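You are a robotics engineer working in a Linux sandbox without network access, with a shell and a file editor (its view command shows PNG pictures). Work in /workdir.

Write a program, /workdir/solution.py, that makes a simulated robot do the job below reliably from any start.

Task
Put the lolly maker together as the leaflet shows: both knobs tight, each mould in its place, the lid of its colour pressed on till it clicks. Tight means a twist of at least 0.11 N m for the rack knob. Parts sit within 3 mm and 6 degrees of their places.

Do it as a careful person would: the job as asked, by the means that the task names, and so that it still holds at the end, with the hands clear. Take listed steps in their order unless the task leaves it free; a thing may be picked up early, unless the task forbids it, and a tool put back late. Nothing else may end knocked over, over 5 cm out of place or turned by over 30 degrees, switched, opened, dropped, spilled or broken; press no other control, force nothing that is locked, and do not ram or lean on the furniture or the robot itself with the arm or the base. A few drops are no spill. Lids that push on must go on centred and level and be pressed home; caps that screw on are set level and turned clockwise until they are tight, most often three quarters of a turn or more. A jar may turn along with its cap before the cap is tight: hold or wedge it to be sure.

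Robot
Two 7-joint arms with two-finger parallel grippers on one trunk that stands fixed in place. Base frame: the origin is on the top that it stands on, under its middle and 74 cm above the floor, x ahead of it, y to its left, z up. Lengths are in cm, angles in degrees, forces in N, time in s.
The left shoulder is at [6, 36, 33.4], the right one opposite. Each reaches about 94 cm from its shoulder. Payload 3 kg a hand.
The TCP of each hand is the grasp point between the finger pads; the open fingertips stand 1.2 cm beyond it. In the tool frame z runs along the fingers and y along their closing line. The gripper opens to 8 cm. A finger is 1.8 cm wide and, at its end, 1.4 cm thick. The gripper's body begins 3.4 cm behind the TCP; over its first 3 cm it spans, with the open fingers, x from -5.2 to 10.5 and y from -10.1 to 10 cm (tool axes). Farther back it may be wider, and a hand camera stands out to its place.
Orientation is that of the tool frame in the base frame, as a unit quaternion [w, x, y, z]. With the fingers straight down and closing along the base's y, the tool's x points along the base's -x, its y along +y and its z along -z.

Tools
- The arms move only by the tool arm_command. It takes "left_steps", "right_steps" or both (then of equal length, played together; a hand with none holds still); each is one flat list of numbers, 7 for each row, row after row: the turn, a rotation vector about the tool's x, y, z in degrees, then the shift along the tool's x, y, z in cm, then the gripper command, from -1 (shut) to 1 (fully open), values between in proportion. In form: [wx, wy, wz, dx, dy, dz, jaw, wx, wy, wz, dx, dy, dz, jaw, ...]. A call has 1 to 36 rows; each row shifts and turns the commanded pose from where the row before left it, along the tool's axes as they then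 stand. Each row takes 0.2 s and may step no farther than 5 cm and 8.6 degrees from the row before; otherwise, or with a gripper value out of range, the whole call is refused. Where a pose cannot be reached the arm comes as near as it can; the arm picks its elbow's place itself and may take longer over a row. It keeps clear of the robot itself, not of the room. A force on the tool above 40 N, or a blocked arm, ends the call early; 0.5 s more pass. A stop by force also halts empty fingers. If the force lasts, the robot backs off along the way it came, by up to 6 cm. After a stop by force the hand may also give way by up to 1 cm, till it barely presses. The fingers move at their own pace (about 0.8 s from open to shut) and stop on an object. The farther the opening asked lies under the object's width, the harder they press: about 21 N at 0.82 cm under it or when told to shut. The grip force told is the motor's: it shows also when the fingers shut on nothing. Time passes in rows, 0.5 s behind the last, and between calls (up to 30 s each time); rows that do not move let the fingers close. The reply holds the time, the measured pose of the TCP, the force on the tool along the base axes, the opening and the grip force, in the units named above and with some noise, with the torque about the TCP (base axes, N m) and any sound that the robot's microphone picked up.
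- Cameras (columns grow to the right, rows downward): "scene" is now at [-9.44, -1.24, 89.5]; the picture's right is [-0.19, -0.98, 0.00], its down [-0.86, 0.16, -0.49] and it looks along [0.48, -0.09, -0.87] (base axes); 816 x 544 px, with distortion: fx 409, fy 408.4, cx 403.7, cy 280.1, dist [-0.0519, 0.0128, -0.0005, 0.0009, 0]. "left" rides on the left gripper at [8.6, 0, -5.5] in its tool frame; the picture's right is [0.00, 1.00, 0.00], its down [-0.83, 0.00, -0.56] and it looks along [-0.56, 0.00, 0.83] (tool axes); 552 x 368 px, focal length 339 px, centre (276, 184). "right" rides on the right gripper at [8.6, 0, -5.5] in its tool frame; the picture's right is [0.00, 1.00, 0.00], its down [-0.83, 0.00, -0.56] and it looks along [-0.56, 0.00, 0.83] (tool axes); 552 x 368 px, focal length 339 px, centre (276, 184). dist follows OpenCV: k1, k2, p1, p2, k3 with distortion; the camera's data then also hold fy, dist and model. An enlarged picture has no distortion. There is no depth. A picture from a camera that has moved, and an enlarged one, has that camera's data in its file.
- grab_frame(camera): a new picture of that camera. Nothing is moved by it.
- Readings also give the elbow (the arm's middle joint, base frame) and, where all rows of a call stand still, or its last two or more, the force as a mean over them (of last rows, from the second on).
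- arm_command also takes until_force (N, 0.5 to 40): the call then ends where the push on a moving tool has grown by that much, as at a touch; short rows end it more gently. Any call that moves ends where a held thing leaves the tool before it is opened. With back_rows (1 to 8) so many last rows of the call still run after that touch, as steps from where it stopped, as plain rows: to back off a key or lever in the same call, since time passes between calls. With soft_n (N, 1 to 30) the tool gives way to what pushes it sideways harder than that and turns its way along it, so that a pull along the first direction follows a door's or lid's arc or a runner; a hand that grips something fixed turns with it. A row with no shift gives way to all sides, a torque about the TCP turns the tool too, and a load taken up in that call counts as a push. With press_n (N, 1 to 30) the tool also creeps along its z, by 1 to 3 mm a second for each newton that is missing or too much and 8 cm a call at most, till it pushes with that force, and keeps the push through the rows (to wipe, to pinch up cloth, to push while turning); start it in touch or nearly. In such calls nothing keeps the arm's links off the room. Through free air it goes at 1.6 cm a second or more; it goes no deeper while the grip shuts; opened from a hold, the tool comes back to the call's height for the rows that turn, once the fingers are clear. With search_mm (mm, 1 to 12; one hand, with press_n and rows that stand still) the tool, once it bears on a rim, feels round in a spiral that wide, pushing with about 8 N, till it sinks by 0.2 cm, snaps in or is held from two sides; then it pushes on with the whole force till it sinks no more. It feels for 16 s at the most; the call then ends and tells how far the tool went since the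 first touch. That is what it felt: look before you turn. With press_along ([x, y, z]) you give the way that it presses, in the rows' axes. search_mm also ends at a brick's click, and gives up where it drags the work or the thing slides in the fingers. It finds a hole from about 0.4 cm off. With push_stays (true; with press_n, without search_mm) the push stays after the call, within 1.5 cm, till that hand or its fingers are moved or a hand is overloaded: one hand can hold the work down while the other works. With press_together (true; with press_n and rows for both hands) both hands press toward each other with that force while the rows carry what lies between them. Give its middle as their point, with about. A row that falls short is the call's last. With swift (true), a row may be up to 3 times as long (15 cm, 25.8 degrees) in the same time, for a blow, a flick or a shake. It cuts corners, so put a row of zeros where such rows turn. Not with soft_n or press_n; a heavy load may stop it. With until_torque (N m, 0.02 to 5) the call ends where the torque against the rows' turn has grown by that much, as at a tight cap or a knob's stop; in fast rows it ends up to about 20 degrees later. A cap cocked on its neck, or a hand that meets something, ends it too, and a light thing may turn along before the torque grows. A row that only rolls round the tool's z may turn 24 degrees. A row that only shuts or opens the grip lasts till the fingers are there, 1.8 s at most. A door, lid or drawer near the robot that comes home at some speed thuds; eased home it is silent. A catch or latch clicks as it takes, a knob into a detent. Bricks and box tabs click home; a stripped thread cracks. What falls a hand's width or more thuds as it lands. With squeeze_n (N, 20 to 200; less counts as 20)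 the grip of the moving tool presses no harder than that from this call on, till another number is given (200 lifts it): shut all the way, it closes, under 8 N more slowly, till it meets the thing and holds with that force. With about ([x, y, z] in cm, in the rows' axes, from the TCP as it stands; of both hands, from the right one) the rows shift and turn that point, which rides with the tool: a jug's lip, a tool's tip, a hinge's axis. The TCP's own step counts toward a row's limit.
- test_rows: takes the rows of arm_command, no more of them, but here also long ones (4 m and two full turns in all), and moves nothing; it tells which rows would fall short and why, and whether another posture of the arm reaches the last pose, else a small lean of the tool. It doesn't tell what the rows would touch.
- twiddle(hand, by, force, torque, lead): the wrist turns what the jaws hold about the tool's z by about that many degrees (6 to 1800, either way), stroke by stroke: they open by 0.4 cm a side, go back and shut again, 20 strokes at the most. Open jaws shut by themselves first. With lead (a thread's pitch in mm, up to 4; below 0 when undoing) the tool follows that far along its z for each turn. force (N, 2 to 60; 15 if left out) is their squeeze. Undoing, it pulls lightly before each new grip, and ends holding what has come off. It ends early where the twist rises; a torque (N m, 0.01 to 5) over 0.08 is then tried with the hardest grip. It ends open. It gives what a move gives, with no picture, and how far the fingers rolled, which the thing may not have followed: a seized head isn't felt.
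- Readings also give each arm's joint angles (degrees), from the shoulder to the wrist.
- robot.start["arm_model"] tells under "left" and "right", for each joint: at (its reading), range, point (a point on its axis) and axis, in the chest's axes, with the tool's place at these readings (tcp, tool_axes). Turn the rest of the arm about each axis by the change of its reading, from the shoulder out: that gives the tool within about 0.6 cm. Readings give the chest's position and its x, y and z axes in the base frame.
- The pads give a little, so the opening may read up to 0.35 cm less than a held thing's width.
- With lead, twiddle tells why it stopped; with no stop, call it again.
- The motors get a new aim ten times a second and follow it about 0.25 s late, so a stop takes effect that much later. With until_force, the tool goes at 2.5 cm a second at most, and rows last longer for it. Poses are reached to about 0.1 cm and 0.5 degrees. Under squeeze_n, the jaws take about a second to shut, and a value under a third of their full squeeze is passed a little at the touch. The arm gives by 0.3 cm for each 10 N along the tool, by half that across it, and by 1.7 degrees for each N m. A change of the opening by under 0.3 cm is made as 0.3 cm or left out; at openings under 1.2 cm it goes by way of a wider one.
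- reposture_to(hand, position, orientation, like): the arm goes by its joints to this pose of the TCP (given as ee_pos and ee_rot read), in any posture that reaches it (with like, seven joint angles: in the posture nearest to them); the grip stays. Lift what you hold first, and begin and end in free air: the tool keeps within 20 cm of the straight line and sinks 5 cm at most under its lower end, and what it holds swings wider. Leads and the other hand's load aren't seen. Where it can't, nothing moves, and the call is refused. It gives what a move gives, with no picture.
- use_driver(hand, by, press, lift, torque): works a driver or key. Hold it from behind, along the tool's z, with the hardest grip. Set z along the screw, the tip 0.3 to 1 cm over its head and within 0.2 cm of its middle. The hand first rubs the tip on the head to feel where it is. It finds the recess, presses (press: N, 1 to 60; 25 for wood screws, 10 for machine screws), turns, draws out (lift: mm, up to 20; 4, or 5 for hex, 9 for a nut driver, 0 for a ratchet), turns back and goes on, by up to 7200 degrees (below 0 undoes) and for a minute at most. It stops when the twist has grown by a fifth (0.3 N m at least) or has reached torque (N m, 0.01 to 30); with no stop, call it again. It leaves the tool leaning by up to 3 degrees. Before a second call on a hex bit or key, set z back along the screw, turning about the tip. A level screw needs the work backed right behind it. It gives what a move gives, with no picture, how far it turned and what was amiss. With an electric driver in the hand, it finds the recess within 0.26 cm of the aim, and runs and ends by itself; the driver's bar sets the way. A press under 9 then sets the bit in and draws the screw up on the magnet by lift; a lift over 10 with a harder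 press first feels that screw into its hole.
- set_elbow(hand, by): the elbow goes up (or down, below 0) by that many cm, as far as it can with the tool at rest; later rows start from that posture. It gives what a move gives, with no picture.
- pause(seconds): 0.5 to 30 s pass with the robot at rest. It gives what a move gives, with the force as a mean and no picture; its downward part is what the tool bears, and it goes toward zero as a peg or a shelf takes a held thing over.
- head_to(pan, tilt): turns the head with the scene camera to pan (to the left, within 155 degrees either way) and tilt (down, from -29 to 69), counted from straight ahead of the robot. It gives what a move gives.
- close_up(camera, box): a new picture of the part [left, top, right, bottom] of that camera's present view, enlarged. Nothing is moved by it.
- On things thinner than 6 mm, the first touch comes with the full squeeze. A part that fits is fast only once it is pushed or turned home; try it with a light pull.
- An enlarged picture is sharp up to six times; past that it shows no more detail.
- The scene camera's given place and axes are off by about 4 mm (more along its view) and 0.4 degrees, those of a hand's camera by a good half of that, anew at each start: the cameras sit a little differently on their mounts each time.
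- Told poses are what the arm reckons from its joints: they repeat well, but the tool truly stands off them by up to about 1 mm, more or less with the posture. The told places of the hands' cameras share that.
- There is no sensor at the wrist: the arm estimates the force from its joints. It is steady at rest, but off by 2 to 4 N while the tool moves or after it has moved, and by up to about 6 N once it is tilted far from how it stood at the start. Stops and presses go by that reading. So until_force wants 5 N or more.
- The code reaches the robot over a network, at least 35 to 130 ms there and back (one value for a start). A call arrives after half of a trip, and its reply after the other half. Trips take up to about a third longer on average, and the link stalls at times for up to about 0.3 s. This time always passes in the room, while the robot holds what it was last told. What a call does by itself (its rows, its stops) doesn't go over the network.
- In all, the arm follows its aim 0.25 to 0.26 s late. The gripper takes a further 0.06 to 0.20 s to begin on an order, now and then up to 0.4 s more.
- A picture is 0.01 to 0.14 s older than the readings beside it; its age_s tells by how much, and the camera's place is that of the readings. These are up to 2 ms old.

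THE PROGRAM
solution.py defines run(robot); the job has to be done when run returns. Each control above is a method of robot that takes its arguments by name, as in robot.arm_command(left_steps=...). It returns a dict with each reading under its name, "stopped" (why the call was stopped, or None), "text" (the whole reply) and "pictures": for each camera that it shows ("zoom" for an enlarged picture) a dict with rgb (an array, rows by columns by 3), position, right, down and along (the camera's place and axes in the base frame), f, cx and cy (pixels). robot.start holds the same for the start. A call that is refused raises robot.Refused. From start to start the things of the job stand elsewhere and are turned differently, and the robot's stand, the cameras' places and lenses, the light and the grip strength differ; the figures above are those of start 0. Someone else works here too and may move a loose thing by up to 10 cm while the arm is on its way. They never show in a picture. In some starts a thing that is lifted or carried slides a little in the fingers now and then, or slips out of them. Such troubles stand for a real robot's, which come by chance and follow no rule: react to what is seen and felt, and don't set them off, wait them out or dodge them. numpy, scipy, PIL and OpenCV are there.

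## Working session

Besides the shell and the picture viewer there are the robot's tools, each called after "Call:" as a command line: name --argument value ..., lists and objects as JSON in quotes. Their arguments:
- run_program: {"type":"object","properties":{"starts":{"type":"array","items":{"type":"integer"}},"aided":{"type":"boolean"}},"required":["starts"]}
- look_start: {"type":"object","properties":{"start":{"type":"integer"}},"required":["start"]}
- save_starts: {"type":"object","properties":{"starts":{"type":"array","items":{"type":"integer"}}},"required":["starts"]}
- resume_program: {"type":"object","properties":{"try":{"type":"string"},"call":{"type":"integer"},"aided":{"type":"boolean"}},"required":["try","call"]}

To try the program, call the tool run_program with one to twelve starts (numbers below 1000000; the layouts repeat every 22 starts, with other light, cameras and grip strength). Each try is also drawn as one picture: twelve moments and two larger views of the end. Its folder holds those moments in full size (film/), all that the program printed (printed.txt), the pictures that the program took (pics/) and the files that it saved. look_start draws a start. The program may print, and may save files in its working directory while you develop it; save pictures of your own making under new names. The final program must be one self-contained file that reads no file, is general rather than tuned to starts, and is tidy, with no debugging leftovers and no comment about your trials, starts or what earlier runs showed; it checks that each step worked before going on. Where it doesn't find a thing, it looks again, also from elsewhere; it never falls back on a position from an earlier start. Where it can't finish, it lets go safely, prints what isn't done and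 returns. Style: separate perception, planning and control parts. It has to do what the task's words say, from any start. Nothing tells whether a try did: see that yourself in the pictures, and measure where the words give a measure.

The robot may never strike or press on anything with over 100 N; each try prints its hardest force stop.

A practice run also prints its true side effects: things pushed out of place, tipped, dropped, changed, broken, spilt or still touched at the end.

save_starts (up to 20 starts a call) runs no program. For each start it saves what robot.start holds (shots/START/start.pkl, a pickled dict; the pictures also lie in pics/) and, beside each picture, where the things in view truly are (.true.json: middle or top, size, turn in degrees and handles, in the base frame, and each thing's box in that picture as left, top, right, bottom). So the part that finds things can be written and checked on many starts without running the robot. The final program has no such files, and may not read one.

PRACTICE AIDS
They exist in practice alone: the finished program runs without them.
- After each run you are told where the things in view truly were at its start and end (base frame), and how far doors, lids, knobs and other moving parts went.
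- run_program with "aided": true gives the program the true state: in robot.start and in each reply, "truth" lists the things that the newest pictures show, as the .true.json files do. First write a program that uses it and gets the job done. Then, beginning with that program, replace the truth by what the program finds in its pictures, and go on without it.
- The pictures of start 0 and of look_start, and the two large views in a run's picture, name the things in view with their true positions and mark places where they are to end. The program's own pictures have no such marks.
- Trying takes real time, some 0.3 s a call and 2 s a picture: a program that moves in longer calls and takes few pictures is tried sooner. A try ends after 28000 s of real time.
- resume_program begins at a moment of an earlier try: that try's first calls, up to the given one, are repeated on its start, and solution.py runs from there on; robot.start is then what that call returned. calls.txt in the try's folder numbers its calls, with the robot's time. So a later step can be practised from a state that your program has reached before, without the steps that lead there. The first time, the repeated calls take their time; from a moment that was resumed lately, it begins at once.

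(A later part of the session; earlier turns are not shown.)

```bash
cd /workdir && wc -l src/* && cat runs/032_start121/log.txt | head -80
```

```text
   218 src/00_base.py
    65 src/05_things.py
   303 src/10_views.py
   412 src/12_search.py
    37 src/15_world.py
   256 src/20_kin.py
   302 src/25_grips.py
   103 src/30_control.py
    54 src/32_motion.py
    41 src/35_eyes.py
   273 src/40_scout.py
   312 src/45_handler.py
   192 src/50_job.py
  2568 total
[10] 0 -45 right hand would fall short: row 1, 2 (row 1: joint 2, 4 at its end (1 is at the shoulder); short by 17.7 cm and 60.0 degrees; no clear posture reaches the last pose from here)
[10] 0 -20 right hand would fall short: row 1, 2 (row 1: joint 4 at its end (1 is at the shoulder); short by 15.5 cm and 43.0 degrees; no clear posture reaches the last pose from here)
[10] 0 0 right hand would fall short: row 1, 2 (row 1: joint 2, 4 at its end (1 is at the shoulder); short by 12.5 cm and 31.0 degrees; no clear posture reaches the last pose from here)
[10] 0 20 right hand would fall short: row 1, 2 (row 1: the arm would meet the robot's body; short by 8.7 cm and 21.0 degrees; no clear posture reaches the last pose from here; it does with the tool turned by [0.0, 30.0, 0.0] degrees about the base axes)
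[10] 0 45 right hand would fall short: row 2 (row 2: the arm would meet the robot's body; short by 3.6 cm and 0.0 degrees; no clear posture reaches the last pose from here; it does with the tool turned by [-7.0, 11.0, 8.0] degrees about the base axes)
[10] 45 -45 right hand would fall short: row 1, 2 (row 1: joint 2, 4 at its end (1 is at the shoulder); short by 17.8 cm and 50.0 degrees; no clear posture reaches the last pose from here)
[10] 45 -20 right hand would fall short: row 1, 2 (row 1: joint 2, 4 at its end (1 is at the shoulder); short by 15.8 cm and 30.0 degrees; no clear posture reaches the last pose from here)
[10] 45 0 right hand would fall short: row 1, 2 (row 1: joint 2, 4 at its end (1 is at the shoulder); short by 13.3 cm and 16.0 degrees; no clear posture reaches the last pose from here)
[10] 45 20 right hand would fall short: row 1, 2 (row 1: joint 2, 4 at its end (1 is at the shoulder); short by 9.5 cm and 7.0 degrees; no clear posture reaches the last pose from here)
[10] 45 45 right hand would fall short: row 1, 2 (row 1: the arm would meet the robot's body; short by 4.2 cm and 4.0 degrees; no clear posture reaches the last pose from here)
[10] 90 -45 right hand would fall short: row 1, 2 (row 1: joint 2, 4 at its end (1 is at the shoulder); short by 16.9 cm and 50.0 degrees; no clear posture reaches the last pose from here)
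[10] 90 -20 right hand would fall short: row 1, 2 (row 1: joint 2, 4 at its end (1 is at the shoulder); short by 15.5 cm and 32.0 degrees; no clear posture reaches the last pose from here)
[10] 90 0 right hand would fall short: row 1, 2 (row 1: joint 2, 4 at its end (1 is at the shoulder); short by 14.0 cm and 21.0 degrees; no clear posture reaches the last pose from here)
[10] 90 20 right hand would fall short: row 1, 2 (row 1: joint 2, 4 at its end (1 is at the shoulder); short by 12.2 cm and 13.0 degrees; no clear posture reaches the last pose from here)
[10] 90 45 right hand would fall short: row 1, 2 (row 1: joint 2, 4 at its end (1 is at the shoulder); short by 8.8 cm and 10.0 degrees; no clear posture reaches the last pose from here)
[10] 135 -45 right hand would fall short: row 1, 2, 3 (row 1: the arm would meet the robot's body; short by 1.0 cm and 4.0 degrees; another posture of the arm reaches the last pose)
[10] 135 -20 right hand would fall short: row 1, 2 (row 1: joint 2, 4 at its end (1 is at the shoulder); short by 14.6 cm and 47.0 degrees; no clear posture reaches the last pose from here; it does with the tool turned by [1.0, 15.0, 4.0] degrees about the base axes)
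[10] 135 0 right hand would fall short: row 1, 2 (row 1: joint 2, 4 at its end (1 is at the shoulder); short by 14.7 cm and 42.0 degrees; no clear posture reaches the last pose from here; it does with the tool turned by [0.0, 30.0, 0.0] degrees about the base axes)
[10] 135 20 right hand would fall short: row 1, 2 (row 1: the arm would meet the robot's body; short by 14.7 cm and 39.0 degrees; no clear posture reaches the last pose from here)
[10] 135 45 right hand would fall short: row 1, 2 (row 1: the arm would meet the robot's body; short by 13.6 cm and 36.0 degrees; no clear posture reaches the last pose from here)
[10] 180 -45 every row is in reach
[10] 180 -20 right hand would fall short: row 2, 3 (row 2: joint 2, 4 at its end (1 is at the shoulder); short by 13.3 cm and 61.0 degrees; no clear posture reaches the last pose from here; it does with the tool turned by [0.0, 15.0, 0.0] degrees about the base axes)
[10] 180 0 right hand would fall short: row 1, 2, 3 (row 1: joint 2, 4 at its end (1 is at the shoulder); short by 1.9 cm and 8.0 degrees; no clear posture reaches the last pose from here; it does with the tool turned by [0.0, 30.0, 0.0] degrees about the base axes)
[10] 180 20 right hand would fall short: row 1, 2, 3 (row 1: joint 2, 4 at its end (1 is at the shoulder); short by 2.8 cm and 12.0 degrees; no clear posture reaches the last pose from here)
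[10] 180 45 right hand would fall short: row 1, 2, 3 (row 1: the arm would meet the robot's body; short by 3.1 cm and 13.0 degrees; no clear posture reaches the last pose from here)
[10] 225 -45 right hand would fall short: row 2, 3 (row 2: the arm would meet the robot's body; short by 2.6 cm and 16.0 degrees; no clear posture reaches the last pose from here)
[10] 225 -20 right hand would fall short: row 2, 3 (row 2: joint 2, 4 at its end (1 is at the shoulder); short by 12.5 cm and 76.0 degrees; no clear posture reaches the last pose from here)
[10] 225 0 right hand would fall short: row 1, 2, 3 (row 1: joint 2, 4 at its end (1 is at the shoulder); short by 2.6 cm and 15.0 degrees; no clear posture reaches the last pose from here)
[10] 225 20 right hand would fall short: row 1, 2, 3 (row 1: the arm would meet the robot's body; short by 4.3 cm and 25.0 degrees; no clear posture reaches the last pose from here)
[10] 225 45 right hand would fall short: row 1, 2, 3 (row 1: the arm would meet the robot's body; short by 5.2 cm and 31.0 degrees; no clear posture reaches the last pose from here)
[10] 270 -45 right hand would fall short: row 2, 3 (row 2: joint 2, 4 at its end (1 is at the shoulder); short by 12.0 cm and 68.0 degrees; no clear posture reaches the last pose from here)
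[10] 270 -20 right hand would fall short: row 2, 3 (row 2: joint 2, 4 at its end (1 is at the shoulder); short by 11.6 cm and 65.0 degrees; no clear posture reaches the last pose from here)
[10] 270 0 right hand would fall short: row 2, 3 (row 2: the arm would meet the robot's body; short by 11.2 cm and 63.0 degrees; no clear posture reaches the last pose from here)
[10] 270 20 right hand would fall short: row 2, 3 (row 2: the arm would meet the robot's body; short by 10.3 cm and 58.0 degrees; no clear posture reaches the last pose from here)
[10] 270 45 right hand would fall short: row 2, 3 (row 2: the arm would meet the robot's body; short by 5.4 cm and 31.0 degrees; no clear posture reaches the last pose from here)
[10] 315 -45 right hand would fall short: row 1, 2, 3 (row 1: joint 2, 4 at its end (1 is at the shoulder); short by 3.0 cm and 14.0 degrees; no clear posture reaches the last pose from here)
[10] 315 -20 right hand would fall short: row 1, 2, 3 (row 1: joint 2, 4 at its end (1 is at the shoulder); short by 0.8 cm and 3.0 degrees; no clear posture reaches the last pose from here)
[10] 315 0 right hand would fall short: row 2, 3 (row 2: joint 2, 4 at its end (1 is at the shoulder); short by 11.7 cm and 47.0 degrees; no clear posture reaches the last pose from here)
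[10] 315 20 right hand would fall short: row 2, 3 (row 2: the arm would meet the robot's body; short by 9.0 cm and 36.0 degrees; no clear posture reaches the last pose from here; it does with the tool turned by [1.0, 29.0, 7.0] degrees about the base axes)
[10] 315 45 right hand would fall short: row 2, 3 (row 2: the arm would meet the robot's body; short by 1.2 cm and 5.0 degrees; no clear posture reaches the last pose from here; it does with the tool turned by [-7.0, 7.0, 11.0] degrees about the base axes)
```

```bash
cd /workdir && cat src/45_handler*
```

```text
# ======================================================================
# The job: handling the things
# ======================================================================

# For each kind: how far over its seat it first meets anything, and how far over its seat it may end.
ENTRY = {"rack": STUD_TOP - POST_TOP, "knob": STUD_TOP - RACK_TOP, "mould": RACK_TOP - PLATE_TOP, "lid": 0.7}
SLACK = {"rack": 0.35, "knob": 1.1, "mould": 0.25, "lid": 0.45}
NUDGES = [(0, 0, 0), *circle(0.17, 0, 6)[[0, 3, 1, 4, 2, 5]]]
TIGHT = 0.22    # N m
TRIAL_LIFT = 3.4    # lifted by this much, a lid's stick is still in its mould and the mould still in the rack


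class Handler:
    """Picks things up, passes them on, puts them in their places, screws and presses."""

    def __init__(self, scout, planner):
        self.scout, self.planner = scout, planner
        self.eyes, self.motion, self.arms, self.world = scout.eyes, scout.motion, scout.arms, scout.world
        self.exits = {}    # for each hand that is down among the things, the shift that takes it out again
        self.grips = {}

    def hover(self, reach):
        """Travels to where the straight way to a pose begins, and comes to rest there."""
        self.motion.go(reach.hand, reach.q)
        if reach.hand in self.world.held:
            self.arms.rest(reach.hand)
        else:
            self.arms.set_gap(reach.hand, reach.gap)

    def advance(self, hand, goal, way, force=7.0):
        """Goes straight in to the goal, or until it is stopped twice at one place; returns how far it stopped short."""
        arms, step, short = self.arms, 0.5, np.inf
        self.exits.setdefault(hand, (way, arms.pose(hand).p @ way))
        while True:
            stopped = arms.move(hand, goal, step, until_force=force)
            self.motion.check_grip(hand)
            if not stopped:
                arms.settle(hand, goal, 0.08, 0.5)
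            step, before, short = 0.25, short, norm(goal.p - arms.pose(hand).p)
            log("  advance", hand, "short", goal.p - arms.pose(hand).p, "force", arms.force(hand))  #DEV
            if not stopped or short < 0.35 or short > before - 0.3:
                return short

    def enter(self, hand, goal, way):
        """Brings an empty hand to the goal."""
        self.exits[hand] = way, self.arms.pose(hand).p @ way
        self.arms.move(hand, goal.shifted(way * min(5.0, (self.arms.pose(hand).p - goal.p) @ way)), 1.5)
        if self.advance(hand, goal, way) > 0.4:
            raise Trouble(f"the {hand} hand is stopped on its way in")

    def withdraw(self, hand):
        if hand in self.exits:
            way, level = self.exits.pop(hand)
            pose = self.arms.pose(hand)
            rise = max(level - pose.p @ way, 0.1)
            rows = self.arms.rows_to(hand, pose.shifted(min(rise, 2.0) * way), 0.5)
            rows += self.arms.rows_to(hand, pose.shifted(rise * way), 1.3, pose.shifted(min(rise, 2.0) * way))
            self.arms.play(hand, rows)
            self.motion.check_grip(hand)

    def let_go(self, hand, gap):
        self.world.held.pop(hand, None)
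        self.arms.set_gap(hand, gap)
        self.withdraw(hand)

    def close_on(self, hand, width, name):
        self.arms.set_gap(hand, 0)
        log("  closed", hand, "gap", self.arms.gap(hand), "for", width, "force", self.arms.force(hand))  #DEV
        if not max(width - 0.55, EMPTY) < self.arms.gap(hand) < width + 0.7:
            self.let_go(hand, width + 1.5)
            raise Trouble(f"the {hand} hand has missed the {name}")

    def take(self, thing, reach):
        """Closes on a thing where the reach has it, and notes it as held."""
        hand, grip = reach.hand, reach.grip
        self.enter(hand, reach.tool, reach.way)
        self.close_on(hand, grip.width, thing)
        self.grips[hand] = grip
        self.world.held[hand] = replace(thing, pose=grip.holds, views=())

    def pick(self, thing, reach, seat, shunned):
        """Lifts a loose thing and returns the hand that holds it."""
        for tries_left in (2, 1, 0):
            log("pick", thing, thing.centre, "tilt", thing.pose.tilt, reach.hand, reach.grip.use, reach.grip.lean, reach.grip.width, reach.gap, "cost", reach.cost, reach.q)  #DEV
            self.motion.park(other_hand(reach.hand))
            self.hover(reach)
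            site, before = thing.pose.local(reach.tool.p), thing
            thing = self.scout.confirm(before, reach.hand, len(shunned) < 2)
            site = thing.pose(site if thing.kind == "rack" else site * Z) - before.pose(site if thing.kind == "rack" else site * Z)
            turned = norm(rotvec(before.pose.R.T @ thing.pose.R)) if thing.kind == "rack" else angle_between(thing.pose.axis, before.pose.axis)
            if not tries_left or (norm(site) < 0.35 and turned < (1.5 if thing.kind == "rack" else 4)):
                break
            reach = self.planner.pick(thing, seat, shunned)
            if not reach:
                raise Trouble(f"there is no grip on the {thing}")
        self.take(thing, replace(reach, tool=reach.tool.shifted(site)))
        self.world.loose.remove(thing)
        self.withdraw(reach.hand)
        _TAG[0] = "held"  #DEV
        self.scout.check_held(reach.hand, [self.eyes.look(reach.hand)])
        return reach.hand

    def pass_over(self, giver):
        """Passes a thing to the other hand; False if there is no way to."""
        world, arms, taker = self.world, self.arms, other_hand(giver)
        q = self.planner.meeting(giver)
        if q is None:
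            return False
        self.motion.park(taker)
        self.motion.go(giver, q)
        arms.rest(giver)
        _TAG[0] = "pass"  #DEV
        self.scout.check_held(giver, [self.eyes.look(giver)])
        for tries_left in (1, 0):
            reach = self.planner.take_over(giver, arms.joints(giver))
            if not reach:
                return False
            log("pass", arms.pose(giver).p, arms.joints(giver), reach.tool.p, reach.q, reach.cost)  #DEV
            self.hover(reach)
            self.motion.check_grip(giver)
            before = world.in_hand(giver, arms.pose(giver))
            self.scout.check_held(giver, [self.eyes.look(giver), self.eyes.look(taker, before.centre, 18)])
            thing = world.in_hand(giver, arms.pose(giver))
            if not tries_left or angle_between(thing.pose.axis, before.pose.axis) < 6:
                break
        rot = swing(reach.tool.axis, -thing.pose.axis) @ reach.tool.R
        self.take(thing, replace(reach, tool=Pose(thing.pose(reach.grip.tool.p), rot), way=thing.pose.axis))
        tool = arms.pose(giver)
        self.exits[giver] = -tool.axis, 7 - tool.p @ tool.axis
        self.let_go(giver, arms.gap(giver) + 2.4)
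        self.withdraw(taker)
        return True

    def set_down(self, hand):
        """Puts a held thing on a free part of the table and returns the place."""
        arms = self.arms
        reach = self.planner.set_down(hand, self.world.held[hand], self.grips[hand].width)
        if not reach:
            raise Trouble(f"there is no room to put the {self.world.held[hand]} down")
        log("set down", hand, reach.tool.p)  #DEV
        self.motion.park(other_hand(hand))
        self.hover(reach)
        self.advance(hand, reach.tool, Z, force=5.0)
        place = self.world.in_hand(hand, arms.pose(hand)).centre
        self.let_go(hand, reach.gap)
        return place

    def aim(self, hand, seat):
        """Looks, and returns the tool pose that puts the held thing in its seat, turned as it is now."""
        world = self.world
        _TAG[0] = "aim"  #DEV
        view = self.eyes.look(hand)
        self.motion.check_grip(hand)
        self.scout.check_held(hand, [view])
        self.scout.check_stand(view)
        thing, target = world.in_hand(hand, self.arms.pose(hand)), world.stand.pose @ seat
        if thing.kind == "rack":
            target = target @ flat_pose(0, 0, 0, 180 * (thing.pose.R[:, 0] @ target.R[:, 0] < 0))
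        else:
            target = Pose(target.p, swing(thing.pose.axis, Z) @ thing.pose.R)
        return tool_for(world.held[hand], target)

    def sight_stand(self, thing, reach, seat):
        """Looks at the stand from where the hand will bring a thing that is going to block its view."""
        placing = self.planner.place(reach.hand, thing.at(reach.grip.holds), seat, reach.grip.width, thing)
        if placing:
            self.motion.park(other_hand(reach.hand))
            self.hover(placing)
            _TAG[0] = "sight"  #DEV
            self.scout.check_stand(self.eyes.look(reach.hand))

    def place(self, hand, seat):
        """Puts the held thing in its seat and lets go; False if it cannot go there with this grip."""
        world, arms = self.world, self.arms
        for _ in range(3):
            reach = self.planner.place(hand, world.held[hand], seat, self.grips[hand].width)
            if not reach:
                return False
            log("place", hand, reach.tool.p, "tilt", 180 - reach.tool.tilt, reach.gap, "cost", reach.cost, reach.q)  #DEV
            self.motion.park(other_hand(hand))
            self.hover(reach)
            goal = self.aim(hand, seat)
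            if norm(goal.p - reach.tool.p) < 0.8 and norm(rotvec(goal.R.T @ reach.tool.R)) < 6:
                break
        self.put_in(hand, seat, goal, reach.gap)
        return True

    def put_in(self, hand, seat, goal, gap):
        """Lowers the held thing into its seat, presses it on if it is a lid, lets go and checks it."""
        thing, clicks = replace(self.world.held[hand], pose=seat), self.arms.clicks
        self.lower(hand, seat, goal)
        if thing.kind == "lid" and not thing.fast:
            self.press(hand, clicks)
        self.let_go(hand, gap)
        thing.fast |= thing.kind in ("rack", "mould") or (thing.kind == "lid" and self.arms.clicks > clicks)
        if self.scout.check_seated(thing, hand) > SLACK[thing.kind] + 0.45:
            raise Trouble(f"the {thing} sits too high")
        self.world.mounted.append(thing)

    def lower(self, hand, seat, goal):
        """Lowers the held thing into its seat, with a fresh look just over it and small shifts if it sticks.

        A thing that may have caught is never lifted out again, for the stand would come with it.
        """
        arms, kind = self.arms, self.world.held[hand].kind
        over = (ENTRY[kind] + 0.7) * Z
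        self.exits.setdefault(hand, (Z, arms.pose(hand).p[2]))
        arms.move(hand, Pose((*goal.p[:2], arms.pose(hand).p[2]), goal.R), 1.0)
        if self.advance(hand, goal.shifted(over), Z) > 0.5:
            raise Trouble(f"the {kind} meets something over its place")
        goal, start = self.aim(hand, seat), over
        for nudge in NUDGES:
            arms.settle(hand, goal.shifted(start + nudge))
            height = self.sink(hand, goal.shifted(nudge), SLACK[kind])
            if height < SLACK[kind]:
                return
            start = (height + 0.35) * Z
        if kind != "knob" and height > ENTRY[kind] - 0.3:
            raise Trouble(f"the {kind} does not go into its place")

    def sink(self, hand, goal, slack):
        """Goes down to the goal, or until the held thing bears on something twice at one height; returns that height."""
        arms, heights = self.arms, [np.inf]
        while len(heights) < 5:
            pose = arms.pose(hand)
            near = Pose((*goal.p[:2], min(goal.p[2] + slack + 0.3, pose.p[2] - 0.05)), goal.R)
            rows = arms.rows_to(hand, near, 0.35) + arms.rows_to(hand, goal.shifted(-0.1 * Z), 0.12, near)
            arms.play(hand, rows, until_force=5.5)
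            self.motion.check_grip(hand)
            heights.append(arms.pose(hand).p[2] - goal.p[2])
            log("  sunk", arms.pose(hand).p - goal.p, "force", arms.force(hand))  #DEV
            if heights[-1] < slack or heights[-1] > heights[-2] - 0.15:
                break
        return heights[-1]

    def press(self, hand, clicks):
        """Presses down, ever harder until there has been a click."""
        arms = self.arms
        for force in (12, 20, 30):
            arms.play(hand, arms.still_rows(hand, 6), press_n=force, press_along=(-arms.pose(hand).R[2]).tolist())
            log("  press", force, arms.pose(hand).p, arms.force(hand))  #DEV
            if arms.clicks > clicks:
                break

    def reseat(self, lid):
        """Lifts a lid that has not clicked a little way: either its mould comes along, or it is pressed on afresh."""
        world, arms = self.world, self.arms
        at, seat = lid.pose((0, 0, 2.2)), lid.pose
        reach = cheapest(self.planner.at_stand(hand, at, range(0, 360, 15), 3.4) for hand in HANDS)
        if not reach:
            raise Trouble(f"there is no way to the {lid}")
        hand = reach.hand
        self.motion.park(other_hand(hand))
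        self.grasp_stand(reach, at, 1.45, lid)
        world.mounted.remove(lid)
        world.held[hand] = lid.at(arms.pose(hand).inverse() @ world.stand.pose @ seat)
        self.grips[hand] = Grip(PLACE, world.held[hand].pose.inverse(), 1.45, reach.gap, 0.0)
        arms.move(hand, arms.pose(hand).shifted(TRIAL_LIFT * Z), 0.5)
        goal = self.aim(hand, seat)
        world.held[hand].fast = self.scout.is_lifted(world.seated("mould", seat.shifted(-MOULD_HEIGHT * Z)), hand)
        self.put_in(hand, seat, goal, reach.gap)
        if not world.seated("lid", seat).fast:
            raise Trouble(f"the {lid} does not click")

    def grasp_stand(self, reach, at, width, name):
        """Closes a hand on a part of the stand."""
        self.hover(reach)
        _TAG[0] = "grasp"  #DEV
        self.scout.check_stand(self.eyes.look(reach.hand))
        self.enter(reach.hand, Pose(self.world.stand.pose(at), reach.tool.R), Z)
        self.close_on(reach.hand, width, name)

    def screw(self, knob):
        """Screws a knob down until it is tight, while the other hand holds the stand by the far end."""
        world, arms = self.world, self.arms
        at = knob.pose((0, 0, FINGERTIP + 0.85))    # the turning fingers have to stay well over the rack
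        far = vec(-knob.pose.p[0], 0, POST_TOP + 0.1)
        hold = self.planner.to_hold(far, at)
        if not hold:
            raise Trouble("the stand cannot be held")
        holder, hand = hold.hand, other_hand(hold.hand)
        self.motion.park(hand)
        self.grasp_stand(hold, far, 2.6, "stand")
        reach = self.planner.to_knob(hand, at, arms.joints(holder))
        if not reach:
            self.motion.barred[holder].append(hold.q)
            raise Trouble("there is no way to the knob")
        log("screw", hand, reach.q, hold.q)  #DEV
        self.grasp_stand(reach, at, 2.62, "knob")
        tight = self.wind_down(hand, reach.gap)
        self.let_go(hand, reach.gap)
        knob.fast = self.scout.check_seated(knob, hand) < 0.33 and tight
        self.let_go(holder, hold.gap)
        if not knob.fast:
            raise Trouble("the knob is not down and tight")

    def wind_down(self, hand, gap):
        """Turns the gripped knob until it resists, and resists again from a fresh grip; False if it never does."""
        arms, resisted = self.arms, False
        grip = arms.pose(hand).shifted(-0.2 * Z)
        for _ in range(8):
            stopped = arms.call("twiddle", hand=hand, by=600, lead=1.0, torque=TIGHT)
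            log("  twiddled", arms.pose(hand).p - grip.p, arms.gap(hand), arms.force(other_hand(hand)), arms.joints(hand))  #DEV
            resisted, before = "twist" in (stopped or ""), resisted
            if resisted and before:
                return True
            arms.set_gap(hand, gap)
            arms.move(hand, grip)    # this takes the wrist back, too, from near the end of its range
            arms.settle(hand, grip, 0.08, 0.6)
        return False
```

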